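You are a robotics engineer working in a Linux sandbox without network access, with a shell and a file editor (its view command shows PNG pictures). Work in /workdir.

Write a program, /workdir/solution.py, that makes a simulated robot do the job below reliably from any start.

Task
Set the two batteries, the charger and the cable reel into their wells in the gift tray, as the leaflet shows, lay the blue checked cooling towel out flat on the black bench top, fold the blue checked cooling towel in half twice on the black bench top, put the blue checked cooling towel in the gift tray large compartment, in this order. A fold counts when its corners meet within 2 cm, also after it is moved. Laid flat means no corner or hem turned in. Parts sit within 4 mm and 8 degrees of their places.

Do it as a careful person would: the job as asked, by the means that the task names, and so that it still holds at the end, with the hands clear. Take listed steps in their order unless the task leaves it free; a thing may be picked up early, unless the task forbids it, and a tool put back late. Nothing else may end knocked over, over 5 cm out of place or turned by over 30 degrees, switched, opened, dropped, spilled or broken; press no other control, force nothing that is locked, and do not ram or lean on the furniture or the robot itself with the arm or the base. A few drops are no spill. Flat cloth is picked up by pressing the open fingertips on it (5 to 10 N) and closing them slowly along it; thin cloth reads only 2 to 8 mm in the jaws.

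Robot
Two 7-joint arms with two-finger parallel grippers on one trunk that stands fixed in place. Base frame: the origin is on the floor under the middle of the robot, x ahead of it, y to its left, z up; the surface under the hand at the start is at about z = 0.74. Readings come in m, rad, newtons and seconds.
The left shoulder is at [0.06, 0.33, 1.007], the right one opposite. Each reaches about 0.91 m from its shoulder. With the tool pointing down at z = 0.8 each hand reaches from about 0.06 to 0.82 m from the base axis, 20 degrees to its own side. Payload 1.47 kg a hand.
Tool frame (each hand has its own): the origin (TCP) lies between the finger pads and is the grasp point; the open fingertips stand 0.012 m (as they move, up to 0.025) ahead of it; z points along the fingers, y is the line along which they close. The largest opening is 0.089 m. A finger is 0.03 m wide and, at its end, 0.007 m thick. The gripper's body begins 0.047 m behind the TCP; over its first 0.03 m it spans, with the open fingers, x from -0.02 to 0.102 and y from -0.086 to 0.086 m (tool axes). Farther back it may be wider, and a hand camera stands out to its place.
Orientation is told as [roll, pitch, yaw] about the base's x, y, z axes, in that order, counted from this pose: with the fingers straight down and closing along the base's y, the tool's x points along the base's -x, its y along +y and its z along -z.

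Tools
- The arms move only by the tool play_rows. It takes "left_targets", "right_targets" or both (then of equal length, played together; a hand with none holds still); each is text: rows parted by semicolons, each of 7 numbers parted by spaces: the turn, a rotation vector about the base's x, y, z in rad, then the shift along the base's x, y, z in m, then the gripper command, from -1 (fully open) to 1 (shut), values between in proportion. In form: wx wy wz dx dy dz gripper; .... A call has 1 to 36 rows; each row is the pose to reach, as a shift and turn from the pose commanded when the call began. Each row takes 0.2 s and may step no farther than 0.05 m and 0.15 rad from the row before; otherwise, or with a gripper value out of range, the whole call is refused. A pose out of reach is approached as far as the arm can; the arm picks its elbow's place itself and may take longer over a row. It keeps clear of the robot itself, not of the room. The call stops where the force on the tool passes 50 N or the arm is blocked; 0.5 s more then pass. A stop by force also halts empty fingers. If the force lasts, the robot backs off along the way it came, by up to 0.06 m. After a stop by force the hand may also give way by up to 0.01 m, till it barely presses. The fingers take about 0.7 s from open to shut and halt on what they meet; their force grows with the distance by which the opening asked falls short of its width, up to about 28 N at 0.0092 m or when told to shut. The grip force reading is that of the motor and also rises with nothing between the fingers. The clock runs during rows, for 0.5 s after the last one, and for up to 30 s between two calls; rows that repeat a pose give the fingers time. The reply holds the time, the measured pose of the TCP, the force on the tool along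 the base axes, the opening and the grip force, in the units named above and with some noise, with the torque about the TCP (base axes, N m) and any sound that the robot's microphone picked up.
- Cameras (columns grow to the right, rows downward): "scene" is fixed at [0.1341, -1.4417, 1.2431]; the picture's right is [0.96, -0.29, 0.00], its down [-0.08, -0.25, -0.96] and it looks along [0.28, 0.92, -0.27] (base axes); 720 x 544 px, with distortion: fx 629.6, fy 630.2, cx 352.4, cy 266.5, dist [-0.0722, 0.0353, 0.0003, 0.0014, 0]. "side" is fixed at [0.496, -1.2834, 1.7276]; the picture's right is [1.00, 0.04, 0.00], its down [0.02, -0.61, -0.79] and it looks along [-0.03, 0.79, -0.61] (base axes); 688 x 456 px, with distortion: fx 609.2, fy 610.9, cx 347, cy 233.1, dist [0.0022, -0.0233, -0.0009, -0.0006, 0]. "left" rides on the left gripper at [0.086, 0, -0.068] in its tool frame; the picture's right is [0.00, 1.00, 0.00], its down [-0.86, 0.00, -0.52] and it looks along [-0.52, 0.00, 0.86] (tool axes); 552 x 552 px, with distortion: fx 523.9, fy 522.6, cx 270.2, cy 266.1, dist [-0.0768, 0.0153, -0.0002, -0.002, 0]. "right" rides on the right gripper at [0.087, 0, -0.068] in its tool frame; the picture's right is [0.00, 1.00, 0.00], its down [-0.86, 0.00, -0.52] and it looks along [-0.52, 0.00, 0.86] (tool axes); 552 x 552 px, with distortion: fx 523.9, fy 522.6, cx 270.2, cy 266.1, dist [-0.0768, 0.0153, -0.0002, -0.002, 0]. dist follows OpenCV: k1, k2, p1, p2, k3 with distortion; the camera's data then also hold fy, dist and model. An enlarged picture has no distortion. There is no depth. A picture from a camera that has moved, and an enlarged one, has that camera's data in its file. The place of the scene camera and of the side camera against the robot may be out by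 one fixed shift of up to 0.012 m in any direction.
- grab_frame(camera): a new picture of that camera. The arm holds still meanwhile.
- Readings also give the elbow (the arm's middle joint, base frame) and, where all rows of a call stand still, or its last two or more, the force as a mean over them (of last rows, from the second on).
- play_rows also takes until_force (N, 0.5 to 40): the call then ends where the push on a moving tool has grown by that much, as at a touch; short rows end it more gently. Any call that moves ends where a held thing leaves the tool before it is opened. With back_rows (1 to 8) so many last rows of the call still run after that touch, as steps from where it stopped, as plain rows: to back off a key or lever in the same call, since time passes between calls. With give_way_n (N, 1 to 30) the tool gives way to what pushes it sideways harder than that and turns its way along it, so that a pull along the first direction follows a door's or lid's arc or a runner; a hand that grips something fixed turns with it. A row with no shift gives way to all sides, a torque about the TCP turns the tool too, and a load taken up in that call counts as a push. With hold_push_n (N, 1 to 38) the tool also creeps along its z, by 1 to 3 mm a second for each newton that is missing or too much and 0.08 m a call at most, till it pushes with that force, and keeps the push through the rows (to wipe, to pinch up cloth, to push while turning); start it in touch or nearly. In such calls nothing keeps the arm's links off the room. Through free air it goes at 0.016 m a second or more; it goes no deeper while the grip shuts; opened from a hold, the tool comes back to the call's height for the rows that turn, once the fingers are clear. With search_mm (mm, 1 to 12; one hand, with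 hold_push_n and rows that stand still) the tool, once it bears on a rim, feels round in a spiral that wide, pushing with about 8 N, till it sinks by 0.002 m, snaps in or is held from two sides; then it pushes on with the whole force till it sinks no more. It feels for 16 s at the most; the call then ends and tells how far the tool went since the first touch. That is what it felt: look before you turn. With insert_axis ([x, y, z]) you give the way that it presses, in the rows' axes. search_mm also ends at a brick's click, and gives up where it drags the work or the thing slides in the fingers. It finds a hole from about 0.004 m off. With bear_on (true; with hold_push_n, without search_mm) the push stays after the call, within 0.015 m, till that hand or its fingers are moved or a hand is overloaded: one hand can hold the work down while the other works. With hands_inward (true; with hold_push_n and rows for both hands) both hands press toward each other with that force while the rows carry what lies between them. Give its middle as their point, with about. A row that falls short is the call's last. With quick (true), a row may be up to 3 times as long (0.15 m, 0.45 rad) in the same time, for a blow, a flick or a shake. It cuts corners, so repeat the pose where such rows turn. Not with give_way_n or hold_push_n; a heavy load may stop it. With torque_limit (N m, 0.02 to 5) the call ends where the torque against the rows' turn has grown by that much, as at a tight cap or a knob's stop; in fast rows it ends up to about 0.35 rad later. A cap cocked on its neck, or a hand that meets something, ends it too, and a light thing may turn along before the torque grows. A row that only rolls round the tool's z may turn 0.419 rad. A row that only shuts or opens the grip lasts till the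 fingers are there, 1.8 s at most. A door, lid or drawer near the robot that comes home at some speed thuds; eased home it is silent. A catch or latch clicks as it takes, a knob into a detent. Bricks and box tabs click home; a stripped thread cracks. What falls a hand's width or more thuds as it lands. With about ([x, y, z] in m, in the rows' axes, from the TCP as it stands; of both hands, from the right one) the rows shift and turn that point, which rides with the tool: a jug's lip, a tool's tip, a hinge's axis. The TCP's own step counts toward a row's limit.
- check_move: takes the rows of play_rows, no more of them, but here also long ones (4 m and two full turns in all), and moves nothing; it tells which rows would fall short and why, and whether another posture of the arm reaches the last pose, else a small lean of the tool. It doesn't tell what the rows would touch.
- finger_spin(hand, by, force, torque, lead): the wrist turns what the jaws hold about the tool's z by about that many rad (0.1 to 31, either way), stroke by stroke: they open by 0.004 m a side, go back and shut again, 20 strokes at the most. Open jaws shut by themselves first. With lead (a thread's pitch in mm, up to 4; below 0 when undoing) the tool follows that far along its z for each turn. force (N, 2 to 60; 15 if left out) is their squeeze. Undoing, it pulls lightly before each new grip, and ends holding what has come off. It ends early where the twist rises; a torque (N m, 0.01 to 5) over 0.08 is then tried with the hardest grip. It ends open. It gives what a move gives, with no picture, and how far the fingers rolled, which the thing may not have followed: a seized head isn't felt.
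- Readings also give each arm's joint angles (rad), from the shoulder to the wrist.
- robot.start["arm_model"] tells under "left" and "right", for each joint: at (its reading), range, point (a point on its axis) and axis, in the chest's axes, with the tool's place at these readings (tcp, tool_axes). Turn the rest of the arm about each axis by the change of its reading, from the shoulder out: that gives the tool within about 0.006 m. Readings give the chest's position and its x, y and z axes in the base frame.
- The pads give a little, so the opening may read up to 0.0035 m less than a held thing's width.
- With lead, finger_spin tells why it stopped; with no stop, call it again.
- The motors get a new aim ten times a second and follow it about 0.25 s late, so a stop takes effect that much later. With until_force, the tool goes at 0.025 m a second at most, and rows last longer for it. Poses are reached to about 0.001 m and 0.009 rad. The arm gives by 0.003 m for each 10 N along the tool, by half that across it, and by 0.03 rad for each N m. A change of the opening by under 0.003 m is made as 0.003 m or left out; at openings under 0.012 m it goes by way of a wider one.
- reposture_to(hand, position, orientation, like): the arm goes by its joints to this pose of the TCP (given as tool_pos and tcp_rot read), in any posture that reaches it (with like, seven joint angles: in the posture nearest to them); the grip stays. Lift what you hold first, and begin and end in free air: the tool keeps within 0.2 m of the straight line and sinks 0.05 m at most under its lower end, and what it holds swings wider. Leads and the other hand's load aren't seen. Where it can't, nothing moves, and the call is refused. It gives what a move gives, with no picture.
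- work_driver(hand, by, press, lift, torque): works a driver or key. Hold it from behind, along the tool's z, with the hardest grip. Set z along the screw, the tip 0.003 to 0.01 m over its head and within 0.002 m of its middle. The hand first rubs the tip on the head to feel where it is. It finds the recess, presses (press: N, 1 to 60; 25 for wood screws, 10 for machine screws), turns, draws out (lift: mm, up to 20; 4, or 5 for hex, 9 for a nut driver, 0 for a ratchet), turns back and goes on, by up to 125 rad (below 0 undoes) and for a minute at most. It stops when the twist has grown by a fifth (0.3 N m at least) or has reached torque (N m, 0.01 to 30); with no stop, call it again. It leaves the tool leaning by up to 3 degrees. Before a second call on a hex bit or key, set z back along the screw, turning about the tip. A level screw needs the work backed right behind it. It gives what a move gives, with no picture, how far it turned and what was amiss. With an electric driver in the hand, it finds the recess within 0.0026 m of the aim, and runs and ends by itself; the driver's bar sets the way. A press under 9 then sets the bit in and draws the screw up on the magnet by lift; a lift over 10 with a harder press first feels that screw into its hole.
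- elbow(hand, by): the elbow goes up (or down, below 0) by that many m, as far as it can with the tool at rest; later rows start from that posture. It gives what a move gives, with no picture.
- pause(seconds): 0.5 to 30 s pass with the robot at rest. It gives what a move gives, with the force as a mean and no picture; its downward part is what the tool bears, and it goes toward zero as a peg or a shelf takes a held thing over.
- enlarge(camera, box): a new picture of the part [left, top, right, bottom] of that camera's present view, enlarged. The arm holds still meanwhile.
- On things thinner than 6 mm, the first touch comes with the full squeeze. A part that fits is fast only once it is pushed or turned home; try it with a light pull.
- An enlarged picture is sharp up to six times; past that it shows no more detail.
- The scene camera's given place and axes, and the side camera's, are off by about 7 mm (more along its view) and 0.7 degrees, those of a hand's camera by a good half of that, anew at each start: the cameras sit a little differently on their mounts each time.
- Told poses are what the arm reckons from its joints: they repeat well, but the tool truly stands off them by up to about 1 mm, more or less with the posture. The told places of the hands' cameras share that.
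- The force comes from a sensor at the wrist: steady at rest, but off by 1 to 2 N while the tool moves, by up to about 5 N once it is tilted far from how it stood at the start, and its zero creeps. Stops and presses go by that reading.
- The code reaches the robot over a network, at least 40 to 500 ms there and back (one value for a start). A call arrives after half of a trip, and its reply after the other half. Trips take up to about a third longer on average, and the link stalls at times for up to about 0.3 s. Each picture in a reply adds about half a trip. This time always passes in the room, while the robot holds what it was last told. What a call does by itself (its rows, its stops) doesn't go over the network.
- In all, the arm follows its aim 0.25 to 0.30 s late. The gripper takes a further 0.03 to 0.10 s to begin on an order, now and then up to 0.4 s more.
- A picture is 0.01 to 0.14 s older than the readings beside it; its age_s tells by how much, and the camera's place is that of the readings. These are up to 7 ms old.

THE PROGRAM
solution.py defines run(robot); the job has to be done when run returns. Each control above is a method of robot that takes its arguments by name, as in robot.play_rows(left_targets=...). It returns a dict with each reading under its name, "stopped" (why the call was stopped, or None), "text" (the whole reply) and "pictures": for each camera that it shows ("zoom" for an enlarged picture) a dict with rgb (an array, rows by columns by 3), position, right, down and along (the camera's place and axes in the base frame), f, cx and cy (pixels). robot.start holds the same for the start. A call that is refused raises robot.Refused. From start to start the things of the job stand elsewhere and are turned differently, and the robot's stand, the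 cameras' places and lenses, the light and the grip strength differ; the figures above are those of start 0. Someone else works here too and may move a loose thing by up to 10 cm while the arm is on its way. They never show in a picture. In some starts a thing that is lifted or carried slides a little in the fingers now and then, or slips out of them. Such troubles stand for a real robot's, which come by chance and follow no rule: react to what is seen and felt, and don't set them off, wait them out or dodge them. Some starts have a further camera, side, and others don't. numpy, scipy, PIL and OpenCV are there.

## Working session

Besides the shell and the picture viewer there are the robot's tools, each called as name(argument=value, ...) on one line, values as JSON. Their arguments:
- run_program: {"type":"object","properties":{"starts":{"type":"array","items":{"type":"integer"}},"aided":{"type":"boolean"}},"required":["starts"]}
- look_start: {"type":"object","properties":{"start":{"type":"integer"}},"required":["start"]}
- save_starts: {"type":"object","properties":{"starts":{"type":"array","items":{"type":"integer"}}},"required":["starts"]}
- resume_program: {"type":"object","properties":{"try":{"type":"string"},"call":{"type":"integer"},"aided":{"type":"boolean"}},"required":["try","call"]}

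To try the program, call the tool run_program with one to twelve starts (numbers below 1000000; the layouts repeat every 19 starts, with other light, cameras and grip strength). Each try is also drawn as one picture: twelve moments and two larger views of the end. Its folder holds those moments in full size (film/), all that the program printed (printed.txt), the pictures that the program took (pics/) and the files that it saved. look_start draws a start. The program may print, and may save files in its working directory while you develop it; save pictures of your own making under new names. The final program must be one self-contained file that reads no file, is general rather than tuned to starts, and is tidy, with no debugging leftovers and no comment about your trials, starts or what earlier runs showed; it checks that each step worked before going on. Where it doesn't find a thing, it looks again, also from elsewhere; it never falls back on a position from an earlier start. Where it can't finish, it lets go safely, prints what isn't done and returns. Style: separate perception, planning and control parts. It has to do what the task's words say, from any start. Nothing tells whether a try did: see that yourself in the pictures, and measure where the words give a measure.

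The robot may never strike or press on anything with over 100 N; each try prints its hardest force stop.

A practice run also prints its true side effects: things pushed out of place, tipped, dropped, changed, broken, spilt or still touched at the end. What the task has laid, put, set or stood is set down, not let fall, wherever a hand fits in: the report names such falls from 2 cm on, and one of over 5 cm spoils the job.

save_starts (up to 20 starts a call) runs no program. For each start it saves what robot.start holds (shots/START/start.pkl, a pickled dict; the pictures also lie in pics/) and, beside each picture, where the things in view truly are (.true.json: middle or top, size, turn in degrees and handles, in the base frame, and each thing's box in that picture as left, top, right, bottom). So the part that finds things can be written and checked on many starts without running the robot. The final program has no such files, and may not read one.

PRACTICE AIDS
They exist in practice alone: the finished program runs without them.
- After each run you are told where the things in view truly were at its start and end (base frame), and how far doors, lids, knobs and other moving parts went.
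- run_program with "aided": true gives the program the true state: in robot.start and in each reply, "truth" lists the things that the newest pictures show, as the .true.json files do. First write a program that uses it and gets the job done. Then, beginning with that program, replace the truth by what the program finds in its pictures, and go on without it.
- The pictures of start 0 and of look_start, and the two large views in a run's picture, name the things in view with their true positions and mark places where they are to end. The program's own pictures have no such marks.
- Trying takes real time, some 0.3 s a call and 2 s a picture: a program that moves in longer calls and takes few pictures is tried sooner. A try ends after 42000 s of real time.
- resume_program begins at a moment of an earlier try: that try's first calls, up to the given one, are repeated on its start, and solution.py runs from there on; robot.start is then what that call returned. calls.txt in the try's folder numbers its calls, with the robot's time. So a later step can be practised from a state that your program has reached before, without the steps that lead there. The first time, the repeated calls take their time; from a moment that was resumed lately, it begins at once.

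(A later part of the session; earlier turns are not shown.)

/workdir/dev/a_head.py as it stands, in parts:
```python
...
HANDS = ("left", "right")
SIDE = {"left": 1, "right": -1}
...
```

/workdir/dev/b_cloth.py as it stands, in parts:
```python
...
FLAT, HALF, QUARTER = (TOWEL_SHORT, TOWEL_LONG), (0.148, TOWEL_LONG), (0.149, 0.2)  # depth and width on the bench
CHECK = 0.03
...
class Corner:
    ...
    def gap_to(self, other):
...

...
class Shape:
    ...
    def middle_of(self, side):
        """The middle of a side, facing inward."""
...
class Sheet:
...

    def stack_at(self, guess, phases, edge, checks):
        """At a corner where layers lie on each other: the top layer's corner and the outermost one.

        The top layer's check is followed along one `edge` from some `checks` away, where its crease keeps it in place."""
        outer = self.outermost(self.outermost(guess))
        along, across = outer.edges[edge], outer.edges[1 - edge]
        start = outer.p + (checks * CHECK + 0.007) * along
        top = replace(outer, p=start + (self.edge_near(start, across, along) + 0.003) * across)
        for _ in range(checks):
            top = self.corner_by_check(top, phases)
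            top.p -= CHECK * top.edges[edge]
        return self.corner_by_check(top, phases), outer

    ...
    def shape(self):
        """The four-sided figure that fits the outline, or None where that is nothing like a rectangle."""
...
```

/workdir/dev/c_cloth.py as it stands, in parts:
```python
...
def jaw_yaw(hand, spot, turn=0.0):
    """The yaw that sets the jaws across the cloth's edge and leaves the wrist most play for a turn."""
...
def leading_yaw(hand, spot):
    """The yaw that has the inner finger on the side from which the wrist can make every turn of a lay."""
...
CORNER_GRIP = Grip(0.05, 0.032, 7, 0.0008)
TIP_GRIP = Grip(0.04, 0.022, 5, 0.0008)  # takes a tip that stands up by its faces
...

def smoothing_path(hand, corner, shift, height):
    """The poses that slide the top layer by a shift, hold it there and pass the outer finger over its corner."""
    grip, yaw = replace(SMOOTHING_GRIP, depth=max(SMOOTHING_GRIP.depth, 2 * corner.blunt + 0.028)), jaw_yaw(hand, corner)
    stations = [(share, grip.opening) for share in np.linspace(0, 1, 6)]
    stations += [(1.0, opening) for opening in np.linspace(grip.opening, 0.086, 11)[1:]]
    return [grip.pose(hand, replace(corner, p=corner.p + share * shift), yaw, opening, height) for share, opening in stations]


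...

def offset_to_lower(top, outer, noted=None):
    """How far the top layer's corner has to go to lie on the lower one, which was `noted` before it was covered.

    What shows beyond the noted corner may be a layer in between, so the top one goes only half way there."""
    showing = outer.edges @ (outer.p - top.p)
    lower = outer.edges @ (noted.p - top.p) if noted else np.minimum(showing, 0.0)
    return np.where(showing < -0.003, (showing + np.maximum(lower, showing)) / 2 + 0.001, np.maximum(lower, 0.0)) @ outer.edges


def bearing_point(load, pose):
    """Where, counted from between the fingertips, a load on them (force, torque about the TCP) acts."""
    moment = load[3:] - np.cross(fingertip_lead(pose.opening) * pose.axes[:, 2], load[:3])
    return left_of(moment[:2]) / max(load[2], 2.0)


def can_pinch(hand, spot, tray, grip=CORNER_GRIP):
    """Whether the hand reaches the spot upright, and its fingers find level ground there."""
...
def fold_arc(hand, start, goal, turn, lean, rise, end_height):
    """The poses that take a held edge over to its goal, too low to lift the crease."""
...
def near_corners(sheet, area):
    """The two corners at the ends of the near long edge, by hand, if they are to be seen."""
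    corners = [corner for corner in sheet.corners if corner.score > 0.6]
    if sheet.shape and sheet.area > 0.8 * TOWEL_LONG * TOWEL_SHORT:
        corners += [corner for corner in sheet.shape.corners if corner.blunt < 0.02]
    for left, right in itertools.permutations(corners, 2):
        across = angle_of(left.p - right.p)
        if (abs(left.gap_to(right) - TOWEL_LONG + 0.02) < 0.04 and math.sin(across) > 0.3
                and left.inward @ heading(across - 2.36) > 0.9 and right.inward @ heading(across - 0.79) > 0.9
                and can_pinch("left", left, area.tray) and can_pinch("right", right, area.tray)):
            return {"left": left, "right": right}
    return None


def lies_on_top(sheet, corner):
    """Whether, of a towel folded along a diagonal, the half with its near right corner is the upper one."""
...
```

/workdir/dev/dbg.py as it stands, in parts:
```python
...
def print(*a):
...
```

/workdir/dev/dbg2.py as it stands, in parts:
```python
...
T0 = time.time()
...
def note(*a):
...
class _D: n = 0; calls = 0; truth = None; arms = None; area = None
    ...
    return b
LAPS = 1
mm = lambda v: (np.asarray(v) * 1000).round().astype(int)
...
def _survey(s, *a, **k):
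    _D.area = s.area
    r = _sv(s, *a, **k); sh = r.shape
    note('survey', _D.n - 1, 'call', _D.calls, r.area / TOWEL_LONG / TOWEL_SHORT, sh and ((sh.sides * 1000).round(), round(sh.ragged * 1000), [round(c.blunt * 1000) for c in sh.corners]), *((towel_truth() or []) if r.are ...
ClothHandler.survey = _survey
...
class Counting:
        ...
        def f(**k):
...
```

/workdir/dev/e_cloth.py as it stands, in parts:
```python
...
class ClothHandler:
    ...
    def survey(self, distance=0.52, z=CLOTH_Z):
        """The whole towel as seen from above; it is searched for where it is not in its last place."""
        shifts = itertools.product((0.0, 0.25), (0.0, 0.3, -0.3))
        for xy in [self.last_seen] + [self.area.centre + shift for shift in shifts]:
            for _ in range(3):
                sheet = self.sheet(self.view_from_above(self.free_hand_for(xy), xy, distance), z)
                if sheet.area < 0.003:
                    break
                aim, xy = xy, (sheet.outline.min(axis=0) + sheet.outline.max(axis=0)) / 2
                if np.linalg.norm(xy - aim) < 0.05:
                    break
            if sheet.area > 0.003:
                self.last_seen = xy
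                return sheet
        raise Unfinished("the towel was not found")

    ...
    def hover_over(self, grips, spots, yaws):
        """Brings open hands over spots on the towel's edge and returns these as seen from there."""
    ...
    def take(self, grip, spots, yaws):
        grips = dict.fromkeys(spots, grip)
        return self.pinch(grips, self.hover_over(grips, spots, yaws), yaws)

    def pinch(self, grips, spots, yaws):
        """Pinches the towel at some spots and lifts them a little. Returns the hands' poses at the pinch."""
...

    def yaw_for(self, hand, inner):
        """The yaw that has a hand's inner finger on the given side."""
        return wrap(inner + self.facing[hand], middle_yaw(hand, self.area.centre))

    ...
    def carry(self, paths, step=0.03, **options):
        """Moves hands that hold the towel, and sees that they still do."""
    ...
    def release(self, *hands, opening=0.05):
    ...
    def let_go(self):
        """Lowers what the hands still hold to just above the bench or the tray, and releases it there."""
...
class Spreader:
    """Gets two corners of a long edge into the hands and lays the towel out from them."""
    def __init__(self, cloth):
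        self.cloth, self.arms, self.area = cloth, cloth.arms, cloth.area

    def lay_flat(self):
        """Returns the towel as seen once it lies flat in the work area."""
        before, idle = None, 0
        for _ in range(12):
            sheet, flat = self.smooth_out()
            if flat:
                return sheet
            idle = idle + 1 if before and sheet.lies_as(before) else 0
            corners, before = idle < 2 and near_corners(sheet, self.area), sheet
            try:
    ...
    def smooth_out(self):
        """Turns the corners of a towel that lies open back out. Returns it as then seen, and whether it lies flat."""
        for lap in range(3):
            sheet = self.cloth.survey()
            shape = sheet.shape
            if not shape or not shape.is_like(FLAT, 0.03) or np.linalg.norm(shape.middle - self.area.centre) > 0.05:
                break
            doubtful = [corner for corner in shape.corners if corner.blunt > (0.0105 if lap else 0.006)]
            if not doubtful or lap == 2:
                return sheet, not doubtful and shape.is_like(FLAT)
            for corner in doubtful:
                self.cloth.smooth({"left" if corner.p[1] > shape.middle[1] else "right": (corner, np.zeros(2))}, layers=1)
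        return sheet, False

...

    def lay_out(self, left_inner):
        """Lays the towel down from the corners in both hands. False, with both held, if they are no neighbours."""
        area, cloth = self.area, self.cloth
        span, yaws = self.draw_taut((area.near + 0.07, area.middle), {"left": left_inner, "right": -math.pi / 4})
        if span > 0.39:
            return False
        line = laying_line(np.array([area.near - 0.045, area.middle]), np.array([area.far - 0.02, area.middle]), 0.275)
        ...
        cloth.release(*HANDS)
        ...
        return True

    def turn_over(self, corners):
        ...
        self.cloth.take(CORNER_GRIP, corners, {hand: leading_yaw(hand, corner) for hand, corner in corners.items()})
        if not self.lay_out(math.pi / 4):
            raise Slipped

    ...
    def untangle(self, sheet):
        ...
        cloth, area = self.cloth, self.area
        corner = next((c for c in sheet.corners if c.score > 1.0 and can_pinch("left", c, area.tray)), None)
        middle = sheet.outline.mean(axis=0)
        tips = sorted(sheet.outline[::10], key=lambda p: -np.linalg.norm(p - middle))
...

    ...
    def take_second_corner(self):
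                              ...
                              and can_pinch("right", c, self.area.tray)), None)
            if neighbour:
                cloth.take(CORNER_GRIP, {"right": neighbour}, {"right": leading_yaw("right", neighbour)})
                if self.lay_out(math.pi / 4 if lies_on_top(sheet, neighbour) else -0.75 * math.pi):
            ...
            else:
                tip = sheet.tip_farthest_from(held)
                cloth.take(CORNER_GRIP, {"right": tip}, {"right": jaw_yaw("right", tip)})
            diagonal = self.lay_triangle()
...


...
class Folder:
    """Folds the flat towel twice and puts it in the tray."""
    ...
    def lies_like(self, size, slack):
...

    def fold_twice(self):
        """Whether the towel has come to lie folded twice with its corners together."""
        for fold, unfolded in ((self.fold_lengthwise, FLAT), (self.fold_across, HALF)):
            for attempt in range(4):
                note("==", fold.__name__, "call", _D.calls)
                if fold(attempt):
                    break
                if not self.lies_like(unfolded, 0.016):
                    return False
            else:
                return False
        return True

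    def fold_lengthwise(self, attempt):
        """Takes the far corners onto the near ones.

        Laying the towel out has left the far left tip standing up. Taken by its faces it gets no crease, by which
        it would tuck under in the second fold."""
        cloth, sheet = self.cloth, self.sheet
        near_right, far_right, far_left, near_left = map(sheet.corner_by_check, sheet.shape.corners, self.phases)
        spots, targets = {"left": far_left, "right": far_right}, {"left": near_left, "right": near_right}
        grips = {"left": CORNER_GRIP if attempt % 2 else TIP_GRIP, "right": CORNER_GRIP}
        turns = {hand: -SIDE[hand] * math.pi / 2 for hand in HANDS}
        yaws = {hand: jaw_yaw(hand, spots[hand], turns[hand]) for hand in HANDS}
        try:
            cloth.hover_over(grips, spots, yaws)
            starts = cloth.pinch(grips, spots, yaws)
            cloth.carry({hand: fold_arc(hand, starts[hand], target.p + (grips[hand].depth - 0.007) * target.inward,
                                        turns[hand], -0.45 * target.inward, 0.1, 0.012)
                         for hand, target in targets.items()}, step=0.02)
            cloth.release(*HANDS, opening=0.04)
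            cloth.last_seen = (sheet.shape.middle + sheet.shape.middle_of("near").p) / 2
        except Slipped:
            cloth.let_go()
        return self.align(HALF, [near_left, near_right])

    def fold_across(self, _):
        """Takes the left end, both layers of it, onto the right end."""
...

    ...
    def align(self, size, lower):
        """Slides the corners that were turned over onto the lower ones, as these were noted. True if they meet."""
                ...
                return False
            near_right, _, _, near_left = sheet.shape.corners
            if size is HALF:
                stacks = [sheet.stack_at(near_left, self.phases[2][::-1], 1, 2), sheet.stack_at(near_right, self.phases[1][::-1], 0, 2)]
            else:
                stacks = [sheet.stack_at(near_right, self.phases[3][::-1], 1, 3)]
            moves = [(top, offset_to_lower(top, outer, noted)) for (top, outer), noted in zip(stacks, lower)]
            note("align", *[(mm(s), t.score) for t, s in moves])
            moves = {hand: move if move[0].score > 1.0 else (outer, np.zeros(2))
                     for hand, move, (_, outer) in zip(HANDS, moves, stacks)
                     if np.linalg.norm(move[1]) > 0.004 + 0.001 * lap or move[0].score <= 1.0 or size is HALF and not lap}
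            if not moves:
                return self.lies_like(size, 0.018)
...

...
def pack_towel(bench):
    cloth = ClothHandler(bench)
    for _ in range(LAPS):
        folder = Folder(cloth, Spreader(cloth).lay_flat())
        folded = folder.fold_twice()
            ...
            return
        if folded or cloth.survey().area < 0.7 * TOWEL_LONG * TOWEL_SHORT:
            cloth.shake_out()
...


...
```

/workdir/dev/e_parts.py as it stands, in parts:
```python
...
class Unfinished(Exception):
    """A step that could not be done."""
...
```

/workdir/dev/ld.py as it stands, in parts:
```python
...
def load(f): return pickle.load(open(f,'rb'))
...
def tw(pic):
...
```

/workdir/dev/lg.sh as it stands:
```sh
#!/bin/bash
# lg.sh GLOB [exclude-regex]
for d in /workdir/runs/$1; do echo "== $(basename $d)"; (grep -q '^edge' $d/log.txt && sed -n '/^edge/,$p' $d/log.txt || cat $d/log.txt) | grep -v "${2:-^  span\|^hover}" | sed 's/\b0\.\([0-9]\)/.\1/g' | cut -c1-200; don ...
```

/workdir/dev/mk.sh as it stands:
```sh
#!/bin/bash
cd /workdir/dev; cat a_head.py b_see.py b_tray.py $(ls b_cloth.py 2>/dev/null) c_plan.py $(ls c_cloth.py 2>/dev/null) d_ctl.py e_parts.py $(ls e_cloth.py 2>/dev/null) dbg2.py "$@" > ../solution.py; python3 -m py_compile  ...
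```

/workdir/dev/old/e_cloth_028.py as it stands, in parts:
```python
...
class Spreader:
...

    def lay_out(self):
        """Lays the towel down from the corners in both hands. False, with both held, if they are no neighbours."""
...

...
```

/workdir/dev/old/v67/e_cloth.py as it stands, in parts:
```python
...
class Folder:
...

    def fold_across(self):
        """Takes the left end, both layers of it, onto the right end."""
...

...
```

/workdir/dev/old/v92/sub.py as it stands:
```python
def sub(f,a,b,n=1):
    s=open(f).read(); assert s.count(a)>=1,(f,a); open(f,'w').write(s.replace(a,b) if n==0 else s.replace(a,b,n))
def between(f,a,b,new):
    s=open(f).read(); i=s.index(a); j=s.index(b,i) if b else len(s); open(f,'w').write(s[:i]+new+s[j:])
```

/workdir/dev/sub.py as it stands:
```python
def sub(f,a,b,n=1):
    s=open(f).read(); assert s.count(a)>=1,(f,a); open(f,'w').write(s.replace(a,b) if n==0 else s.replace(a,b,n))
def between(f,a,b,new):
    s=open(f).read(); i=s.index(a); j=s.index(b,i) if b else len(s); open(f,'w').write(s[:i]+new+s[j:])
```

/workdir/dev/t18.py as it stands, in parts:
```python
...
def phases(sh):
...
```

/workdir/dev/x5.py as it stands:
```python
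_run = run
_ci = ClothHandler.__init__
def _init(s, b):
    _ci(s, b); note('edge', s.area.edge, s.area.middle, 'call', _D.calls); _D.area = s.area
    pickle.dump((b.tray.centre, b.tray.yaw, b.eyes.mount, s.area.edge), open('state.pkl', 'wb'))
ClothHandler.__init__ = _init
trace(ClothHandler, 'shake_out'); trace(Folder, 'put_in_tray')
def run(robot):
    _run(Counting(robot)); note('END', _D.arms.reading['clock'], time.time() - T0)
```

View /workdir/v/a.jpg

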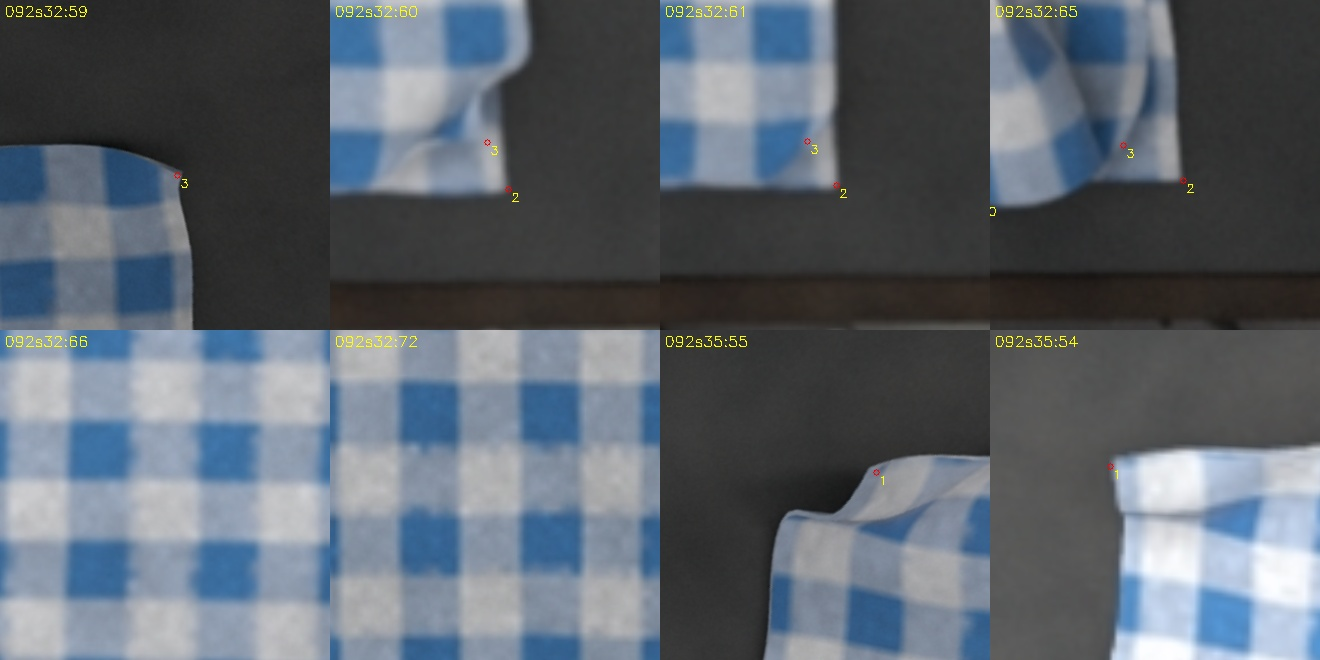

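```bash
cd /workdir/dev; cat > t26.py <<'EOF'
"""t26.py GLOB: corners (NR FR FL NL) through the folding stages, mm, relative to NR of the flat towel (left pair: to NL while half)"""
from ld import *
import re,sys
for d in sorted(glob.glob('/workdir/runs/%s/'%sys.argv[1])):
    L=open(d+'log.txt').read().split('\n'); print('==',d.split('/')[-2]); order=None; last=None
    for l in L:
        m=re.match(r'(survey|in tray|packed) (\d+)',l)
        if l.startswith('== fold_length'): 
            if last is None: continue
            C=last; o=np.argsort(C[:,0]); n=sorted(o[:2],key=lambda k:C[k,1]); f=sorted(o[2:],key=lambda k:C[k,1]); order=[n[0],f[0],f[1],n[1]]; ref=C[order].copy()
            print(' flat z',(1000*C[order,2]-741).round().astype(int),'idx',order[0],order[1]); continue
        if l.startswith(('hover','pinched','feel','slipped','left behind')) and order is not None and len(sys.argv)>2: print('    ',l[:70])
        if not m: continue
        t=tw(load(glob.glob(d+'snap_%03d_*.pkl'%int(m[2]))[0]))
        if not t: continue
        C=last=np.array(t['own_corners'])
        if order is None: continue
        C=C[order]; D=np.linalg.norm(C[:,None]-C,axis=2); f=lambda v:'%4d%4d%3d |'%tuple(np.round(v*1000))
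        z=lambda r:np.array([r[0],r[1],.741])
        if m[1]!='survey': print(' %3s tray '%m[2],*[f(c-z(C[0])) for c in C],'S%.0f'%(D.max()*1000))
        elif D.max()<.12: print(' %3s quart'%m[2],*[f(c-z(ref[0])) for c in C],'S%.0f'%(D.max()*1000))
        elif D[0,1]<.08 and D[2,3]<.08: print(' %3s half '%m[2],*[f(c-z(r)) for c,r in zip(C,ref[[0,0,3,3]])])
        else: print(' %3s other'%m[2]); order=None if D[0,1]<.27 or D[0,3]<.37 else order
EOF
python3 t26.py '092_start3[126]'; python3 t26.py '074_start*' | grep -v tray
```

```text
== 092_start31
 flat z [ 6 12  9  7] idx 1 0
  64 half    -1   0  7 |   -5   2 13 |    4   5  6 |    2   1  6 |
  65 half   -13   0  6 |  -31   8  0 |    4   7  3 |    1   1  4 |
  66 half     1  -4  4 |    0  -8  5 |    3   2  5 |    1   1  4 |
  69 quart    1  -4  4 |   -1  -8  6 |    5   0 16 |    9   8 13 | S20
  70 quart    0  -6  2 |   -2  -8  3 |    1   2 10 |  -12   6  9 | S18
  71 quart   -1  -6  1 |   -3  -8  2 |    0  -1  8 |   -1  -6 10 | S10
  75 tray     0   0  7 |    0  -1  9 |    7  -2 13 |    5  -2 15 | S10
  76 tray     0   0  7 |    0  -1  9 |    7  -2 13 |    5  -2 15 | S10
== 092_start32
 flat z [ 0 11 12 10] idx 2 3
  60 half    -9  -3  0 |    4   6 13 |   -7  -4 10 |    6  -2  8 |
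  61 half   -10  -2  0 |    1   6  3 |   -4  -1 10 |    5  -1  7 |
  65 quart   -9   2  0 |    0  17  3 |  -12  51 14 |    3  66 15 | S67
  66 quart   -9   2  0 |   -8  12  2 |   -7 -13  0 |   -6  -8  6 | S25
  70 tray     0   0  4 |    7  -1  7 |  -19  -9  8 |   -9 -12 14 | S27
  72 tray     0   0  4 |    7  -1  7 |  -20  -7  9 |   -9 -10 14 | S28
== 092_start36
 flat z [ 0  1  1 17] idx 2 3
  87 other
 flat z [ 0  8  0 17] idx 2 3
  90 half     2  -1  0 |    0   5  8 |  -18  -8 20 |   -7   6 13 |
  91 half     5   0  0 |    5   5  7 |  -30   2 11 |   -9   6  7 |
  94 quart    5   0  0 |    4   5  2 |    4   4  3 |   32  28 11 | S40
  95 quart    5   0  0 |    3   4  3 |   -1   1  3 |   -1  21  6 | S23
  96 quart    5   0  0 |    3   4  2 |    0   1  2 |    1  22  8 | S24
  97 quart    5   0  0 |    3   4  1 |   -1   0  1 |    6   1  6 | S9
 101 tray     0   0  4 |    4   0  6 |   -1   4  6 |    2  -2 11 | S8
 103 tray     0   0  4 |    4  -1  6 |    0   4  6 |    3  -2 10 | S8
== 074_start27
 flat z [ 9 13 10  1] idx 1 0
  48 half    -3  -3  8 |  -13  15  9 |   -1   0  1 |    3   0  0 |
  49 half    -5  -5  6 |  -26   3  0 |    2   3  1 |    4   0  0 |
  50 half     1  -6  4 |   -1  -6  5 |    1  -3  0 |    4   0  0 |
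  53 quart    0  -5  4 |   -8   0  2 |   -6   1 14 |   -7   8 14 | S18
  54 quart   -1  -5  3 |   -8   0  1 |   -8   0  9 |  -10   5  8 | S14
  55 quart   -1  -5  3 |   -8   0  1 |   -7  -1 10 |   -5   0 11 | S10
== 074_start28
 flat z [ 1 10 11  0] idx 0 1
  54 half    -8  -5  0 |    1   1 10 |   -1  -8  4 |    8  -2  0 |
  55 half    -8  -5  1 |    3   1  2 |    4  -3  5 |    8  -2  0 |
  58 quart   -8  -5  0 |    1  -2  2 |   -5   0 14 |    2   9 20 | S26
  59 quart   -8  -5  0 |   -4  -6  2 |   -6  -1  8 |   -4   4 16 | S19
  60 quart   -8  -5  0 |   -4  -7  1 |   -6  -4  7 |   -4  -1 16 | S17
== 074_start29
 flat z [ 0 18  8  0] idx 2 3
  55 other
 flat z [ 0 19  0  0] idx 2 3
  58 half    -6  -3  0 |   -4   3  2 |   -2  -7  8 |    0  -5  0 |
  59 half    -6  -3  0 |   -5   0  2 |   -7   5  7 |    1  -7  0 |
  62 quart   -6  -3  0 |   -6   2  2 |    8  -2  5 |    3  34 18 | S42
  63 quart   -6  -3  0 |   -6   2  2 |    7  -2  4 |   -1  13 20 | S26
  64 quart   -6  -3  0 |   -6   2  2 |    6  -2  3 |   -4  10 20 | S24
== 074_start30
 flat z [ 7 10 11  0] idx 3 2
  78 half     0   1  7 |    3  10 15 |   -2  -1  2 |   -1   1  0 |
  79 half    -1   1  7 |   -3  -1 10 |   -3   0  1 |   -1   1  0 |
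  83 quart   -1   1  6 |   -5   5  4 |   -2   4 20 |   -1  28 23 | S32
  84 quart   -3  -1  2 |   -5   5  2 |   -8   3 15 |  -12   9 21 | S23
  85 quart   -2  -1  4 |   -5   5  3 |    2   1 15 |    1   7 24 | S22
```

```bash
cd /workdir/dev; python3 t16.py 4 330 0.07 092s31:64/01,65/01 074s27:48/01 092s36:90/01,91/01,90/23 074s28:54/01,55/01 2>&1 | tail -3; ./lg.sh '092_start3[16]' 'touch\|press\|slid \|span\|held\|mount' | grep -A1 '^survey \(64\|65\|66\|90\|91\) ' | cut -c1-150
```

```text
survey 64 call 493 .496 ([140. 401. 148. 395.] 5 (2 5 2 4)) 01:4,-2,-6 z13 23:2,4,0 z6
align ([-2  0] 1.420) ([-24   2] 1.413)
survey 65 call 507 .498 ([144. 402. 146. 391.] 5 (2 4 5 0)) 01:18,-8,6 z6 23:3,6,-1 z4
align ([ 0 -1] 1.435) ([30 -7] 1.406)
survey 66 call 520 .497 ([141. 395. 148. 397.] 4 (1 2 0 5)) 01:1,4,-1 z5 23:2,1,1 z5
align ([-2  0] 1.426) ([0 1] 1.421)
--
survey 66 call 496 .947 ([301. 359. 281. 404.] 8 (9 17 0 14)) [[.289,.041,.741],[.552,.081,.752],[.562,.4,.746],[.285,.428,.756]] .930 
hover left 67 [.275 .431] [0. 0.] 3.514 .884
--
survey 90 call 764 .494 ([146. 396. 142. 393.] 3 (4 1 0 4)) 23:-2,6,8 z8 01:11,14,-7 z20
align ([-8  5] 1.400) ([5 0] 1.433)
survey 91 call 778 .495 ([142. 393. 147. 396.] 6 (5 0 0 4)) 23:0,5,7 z7 01:21,4,-4 z11
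align ([-4  1] 1.396) ([0 0] 1.446)
```

View /workdir/v/a.jpg

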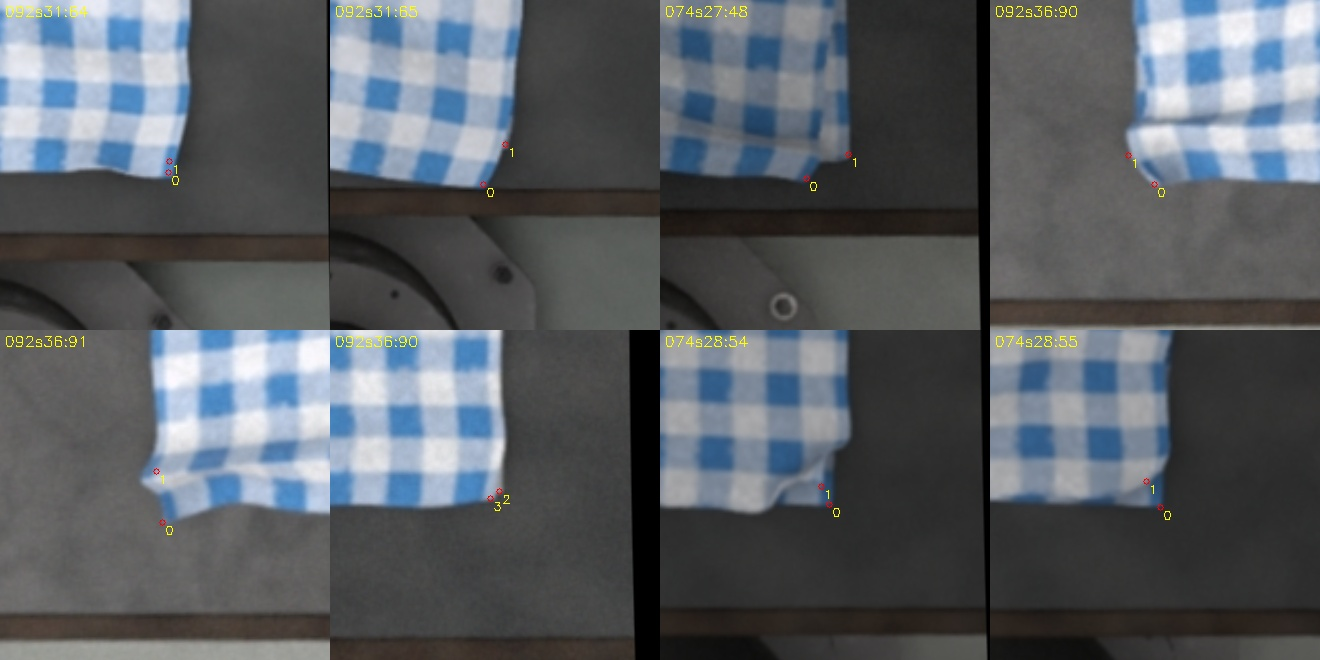

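```bash
cd /workdir/dev; cat > /tmp/p.py <<'EOF'
from sub import *
# 1: neighbour beneath -> start again from the other corner
sub('e_cloth.py','''        self.cloth, self.arms, self.area = cloth, cloth.arms, cloth.area

    def lay_flat(self):
        """Returns the towel as seen once it lies flat in the work area."""
        before, idle = None, 0
        for _ in range(12):
            sheet, flat = self.smooth_out()
            if flat:
                return sheet
''','''        self.cloth, self.arms, self.area = cloth, cloth.arms, cloth.area
        self.covered = None

    def lay_flat(self, anew=False):
        """Returns the towel as seen once it lies flat in the work area. With `anew` it is laid out at least once."""
        before, idle = None, 0
        for lap in range(14):
            sheet, flat = (self.cloth.survey(), False) if anew and not lap else self.smooth_out()
            if flat:
                return sheet
''')
sub('e_cloth.py','''        corner = next((c for c in sheet.corners if c.score > 1.0 and can_pinch("left", c, area.tray)), None)
''','''        covered, self.covered = self.covered, None
        corners = [c for c in sheet.corners if c.score > 1.0 and can_pinch("left", c, area.tray)]
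        corner = min(corners, key=lambda c: bool(covered) and c.gap_to(covered) < 0.04, default=None)
''')
between('e_cloth.py','''            if neighbour:
                cloth.take(CORNER_GRIP, {"right": neighbour}''','''            else:
                tip = sheet.tip_farthest''','''            if neighbour and lap and not lies_on_top(sheet, neighbour):  # lifted, it would hook the upper half over the edge
                self.covered = neighbour
                break
            if neighbour:
                cloth.take(CORNER_GRIP, {"right": neighbour}, {"right": leading_yaw("right", neighbour)})
                if self.lay_out():
                    return
''')
sub('e_cloth.py','''        for _ in range(3):
            held = arms''','''        for lap in range(3):
            held = arms''')
sub('e_cloth.py','def lay_out(self, left_inner):','def lay_out(self):')
sub('e_cloth.py','{"left": left_inner, "right"','{"left": math.pi / 4, "right"')
sub('e_cloth.py','if not self.lay_out(math.pi / 4):','if not self.lay_out():')
# 4: tucked corners
sub('c_cloth.py','if corner.blunt < 0.02]','if corner.blunt < 0.03]')
sub('e_cloth.py','''        grips = dict.fromkeys(spots, grip)
        return self.pinch(grips, self.hover_over(grips, spots, yaws), yaws)
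''','''        """Pinches the towel at spots on its edge, as much deeper as a tip is missing there."""
        grips = dict.fromkeys(spots, grip)
        return self.pinch(grips, {hand: replace(spot, p=spot.p + max(spot.blunt - 0.008, 0.0) * spot.inward)
                                  for hand, spot in self.hover_over(grips, spots, yaws).items()}, yaws)
''')
# 3 and 5: first fold
between('e_cloth.py','    def fold_twice(self):','    def fold_across(self','''    def fold_twice(self):
        """Whether the towel has come to lie folded twice with its corners together."""
        for fold, unfolded in ((self.fold_lengthwise, FLAT), (self.fold_across, HALF)):
            for _ in range(2):
                note("==", fold.__name__, "call", _D.calls)
                if fold():
                    break
                if not self.lies_like(unfolded, 0.016):
                    return False
            else:
                return False
        return True

    def fold_lengthwise(self):
        """Takes the far corners onto the near ones, unless one of them proves to be turned in when seen from close by."""
        cloth, sheet = self.cloth, self.sheet
        near_right, far_right, far_left, near_left = map(sheet.corner_by_check, sheet.shape.corners, self.phases)
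        spots, targets = {"left": far_left, "right": far_right}, {"left": near_left, "right": near_right}
        turns = {hand: -SIDE[hand] * math.pi / 2 for hand in HANDS}
        yaws = {hand: jaw_yaw(hand, spots[hand], turns[hand]) for hand in HANDS}
        try:
            seen = cloth.hover_over(dict.fromkeys(HANDS, CORNER_GRIP), spots, yaws)
            arcs = {}
            for hand, target in targets.items():
                grip, start = cloth.pinch_by_any(hand, far_corner_grips(hand, seen[hand]), spots[hand], yaws[hand])
                arcs[hand] = fold_arc(hand, start, target.p + (grip.depth - 0.007) * target.inward, turns[hand],
                                      -0.45 * target.inward, 0.1, 0.012)
            cloth.carry(arcs, step=0.02)
            cloth.release(*HANDS, opening=0.04)
            cloth.last_seen = (sheet.shape.middle + sheet.shape.middle_of("near").p) / 2
        except Slipped:
            cloth.let_go()
        return self.align(HALF, [near_left, near_right])

''')
sub('e_cloth.py','def fold_across(self, _):','def fold_across(self):')
sub('e_cloth.py','''    def yaw_for(self, hand, inner):''','''    def pinch_by_any(self, hand, grips, spot, yaw):
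        """Tries some grips in turn. Returns the one that holds and the pose at the pinch."""
        for grip in grips:
            with contextlib.suppress(Slipped):
                return grip, self.pinch({hand: grip}, {hand: spot}, {hand: yaw})[hand]
        raise Slipped

    def yaw_for(self, hand, inner):''')
sub('c_cloth.py','''def smoothing_path(''','''def far_corner_grips(hand, corner):
    """The grips to try for the first fold.

    A left tip that stands up is taken by its faces: a crease would make it tuck under in the second fold."""
    return [TIP_GRIP] * (hand == "left" and corner.blunt > 0.003) + [CORNER_GRIP, replace(CORNER_GRIP, depth=0.037)]


def smoothing_path(''')
# 6: alignment after the first fold
sub('b_cloth.py','''    def stack_at(self, guess, phases, edge, checks):''','''    def stack_at(self, guess, phases, edge, checks, behind=0.007):''')
sub('b_cloth.py','''where its crease keeps it in place."""''','''where its crease keeps it in place.
        Along that edge, its corner is taken to lie about so far `behind` the outermost one."""''')
sub('b_cloth.py','(checks * CHECK + 0.007) * along','(checks * CHECK + behind) * along')
between('c_cloth.py','def offset_to_lower','def bearing_point','''def lower_corner(top, outer, noted, trust):
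    """Where the top layer's corner belongs, given the lower one as it was `noted` before it was covered.

    What shows beyond the noted corner may be a layer in between; `trust` is the share of that which counts."""
    showing, lower = outer.edges @ (outer.p - top.p), outer.edges @ (noted.p - top.p)
    depths = np.where(showing < -0.003, trust * showing + (1 - trust) * np.maximum(lower, showing), np.maximum(lower, 0.0))
    return replace(noted, p=top.p + depths @ outer.edges)


''')
between('e_cloth.py','''            near_right, _, _, near_left = sheet.shape.corners
''','''            note("align"''','''            near_right, _, _, near_left = sheet.shape.corners
            if size is HALF:
                right, _, left, _ = sheet.shape.sides - 0.145  # the wider an end, the farther its layers are apart
                stacks = [sheet.stack_at(near_left, self.phases[2][::-1], 1, 2, left),
                          sheet.stack_at(near_right, self.phases[1][::-1], 0, 2, right)]
                goals = lower = [lower_corner(*stack, noted, 1.0) for stack, noted in zip(stacks, lower)]
            else:
                stacks = [sheet.stack_at(near_right, self.phases[3][::-1], 1, 3)]
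                goals = [lower_corner(*stacks[0], lower[0], 0.5)]
            moves = [(top, goal.p - top.p) for (top, _), goal in zip(stacks, goals)]
''')
sub('e_cloth.py','''    for _ in range(LAPS):
        folder = Folder(cloth, Spreader(cloth).lay_flat())''','''    for lap in range(LAPS):
        note("== lap", lap)
        folder = Folder(cloth, Spreader(cloth).lay_flat(anew=lap > 0))''')
sub('e_cloth.py','area < 0.7 * TOWEL','area < 0.6 * TOWEL')
sub('dbg2.py','LAPS = 1','LAPS = 4; CAP = 5400')
sub('dbg2.py','''    _D.area = s.area
    r = _sv''','''    _D.area = s.area
    if time.time() - T0 > CAP: raise Unfinished('time cap')
    r = _sv''')
EOF
PYTHONPATH=. python3 /tmp/p.py; ./mk.sh x5.py; grep -h -A12 '^second' /workdir/runs/0{63,74,92}_*/log.txt | grep '^second\|on top\|< lay' | cut -c1-45 | awk '/^second/{s=$0;next} /on top/{print p" | "s" | "$0} {p=$2}' | grep -v '^lay_tri' | head
```

```text
lay_out | second 37 ((1.252 0.370)) [[0.352,0.18,0.741] | on top (1.192 0.765)
top | second 58 ((1.271 0.258) (1.262 0.343)) [[0.4 | on top (0.687 2.524)
lay_out | second 37 ((1.318 0.435) (1.202 0.365)) [[0.3 | on top (0.189 0.413)
top | second 54 ((1.264 0.266) (1.181 0.379)) [[0.5 | on top (2.764 0.965)
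lay_out | second 42 ((1.241 0.346)) [[0.63,-0.017,0.741 | on top (0.524 1.935)
lay_out | second 62 ((1.235 0.366)) [[0.622,-0.031,0.74 | on top (0.499 2.649)
top | second 61 ((1.199 0.339) (0.660 0.374)) [[0.4 | on top (1.031 0.485)
lay_out | second 40 ((1.311 0.426) (1.014 0.344)) [[0.4 | on top (0.687 0.870)
lay_out | second 41 ((1.354 0.235) (1.071 0.364)) [[0.5 | on top (0.506 1.960)
lay_out | second 58 ((1.249 0.283) (0.755 0.373) (0.673 | on top (2.034 0.457)
```

```bash
cd /workdir/dev; cat > t27.py <<'EOF'
import glob,re,sys
for d in sorted(glob.glob('/workdir/runs/%s/log.txt'%sys.argv[1])):
    L=open(d).read().split('\n'); prev=None
    for i,l in enumerate(L):
        if l.startswith(('< trail','< lay_tri')): prev=l.split()[1]
        if l.startswith('on top') and prev=='trail':
            nx=next((x for x in L[i:] if x.startswith(('survey','< lay_tri'))),'')
            print(d.split('/')[-2],l,'|',nx[:40])
EOF
python3 t27.py '0[2-9]*'
```

```text
048_start26 on top (2.663 1.005) | survey 62 call 393 0.956 ([303. 373. 277
063_start22 on top (1.192 0.765) | survey 39 call 186 1.001 ([290. 394. 299
092_start32 on top (0.189 0.413) | survey 39 call 177 0.290 None [[0.287,0.
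092_start34 on top (1.031 0.485) | survey 63 call 287 0.515 None [[0.595,0.
092_start35 on top (0.687 0.870) | survey 42 call 206 0.770 ([308. 352. 189
```

```bash
cd /workdir/dev; cat > /tmp/p.py <<'EOF'
from sub import *
between('e_cloth.py','''            if neighbour and lap and not''','''            else:
                tip = sheet.tip_farthest''','''            if neighbour and lies_on_top(sheet, neighbour):
                cloth.take(CORNER_GRIP, {"right": neighbour}, {"right": leading_yaw("right", neighbour)})
                if self.lay_out():
                    return
            elif neighbour and lap:  # lifted from beneath, it would hook the upper half over the held edge
                self.covered = neighbour
                break
''')
EOF
PYTHONPATH=. python3 /tmp/p.py; ./mk.sh x5.py; sed -n '/def take_second_corner/,/release("left")$/p' e_cloth.py
```

```text
    def take_second_corner(self):
        """With one corner in the left hand, the right takes corners until the two hold a long edge."""
        cloth, arms = self.cloth, self.arms
        for lap in range(3):
            held = arms.pose["left"].p[:2]
            sheet = cloth.sheet(cloth.view_from_above("right", (self.area.near + 0.14, held[1] - 0.31), 0.46))
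            if not len(sheet.outline):
                raise Slipped
            note("second", _D.n - 1, [(c.score, np.linalg.norm(c.p - held)) for c in sheet.corners if c.score > 0.3], *(towel_truth() or []))
            neighbour = next((c for c in sheet.corners if c.score > 0.6 and 0.325 < np.linalg.norm(c.p - held) < 0.39
                              and c.inward @ heading(angle_of(held - c.p) - math.pi / 4) > 0.9
                              and can_pinch("right", c, self.area.tray)), None)
            if neighbour and lies_on_top(sheet, neighbour):
                cloth.take(CORNER_GRIP, {"right": neighbour}, {"right": leading_yaw("right", neighbour)})
                if self.lay_out():
                    return
            elif neighbour and lap:  # lifted from beneath, it would hook the upper half over the held edge
                self.covered = neighbour
                break
            else:
                tip = sheet.tip_farthest_from(held)
                cloth.take(CORNER_GRIP, {"right": tip}, {"right": jaw_yaw("right", tip)})
            diagonal = self.lay_triangle()
            cloth.release("right")
            if not diagonal:
                break
        cloth.release("left")
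```

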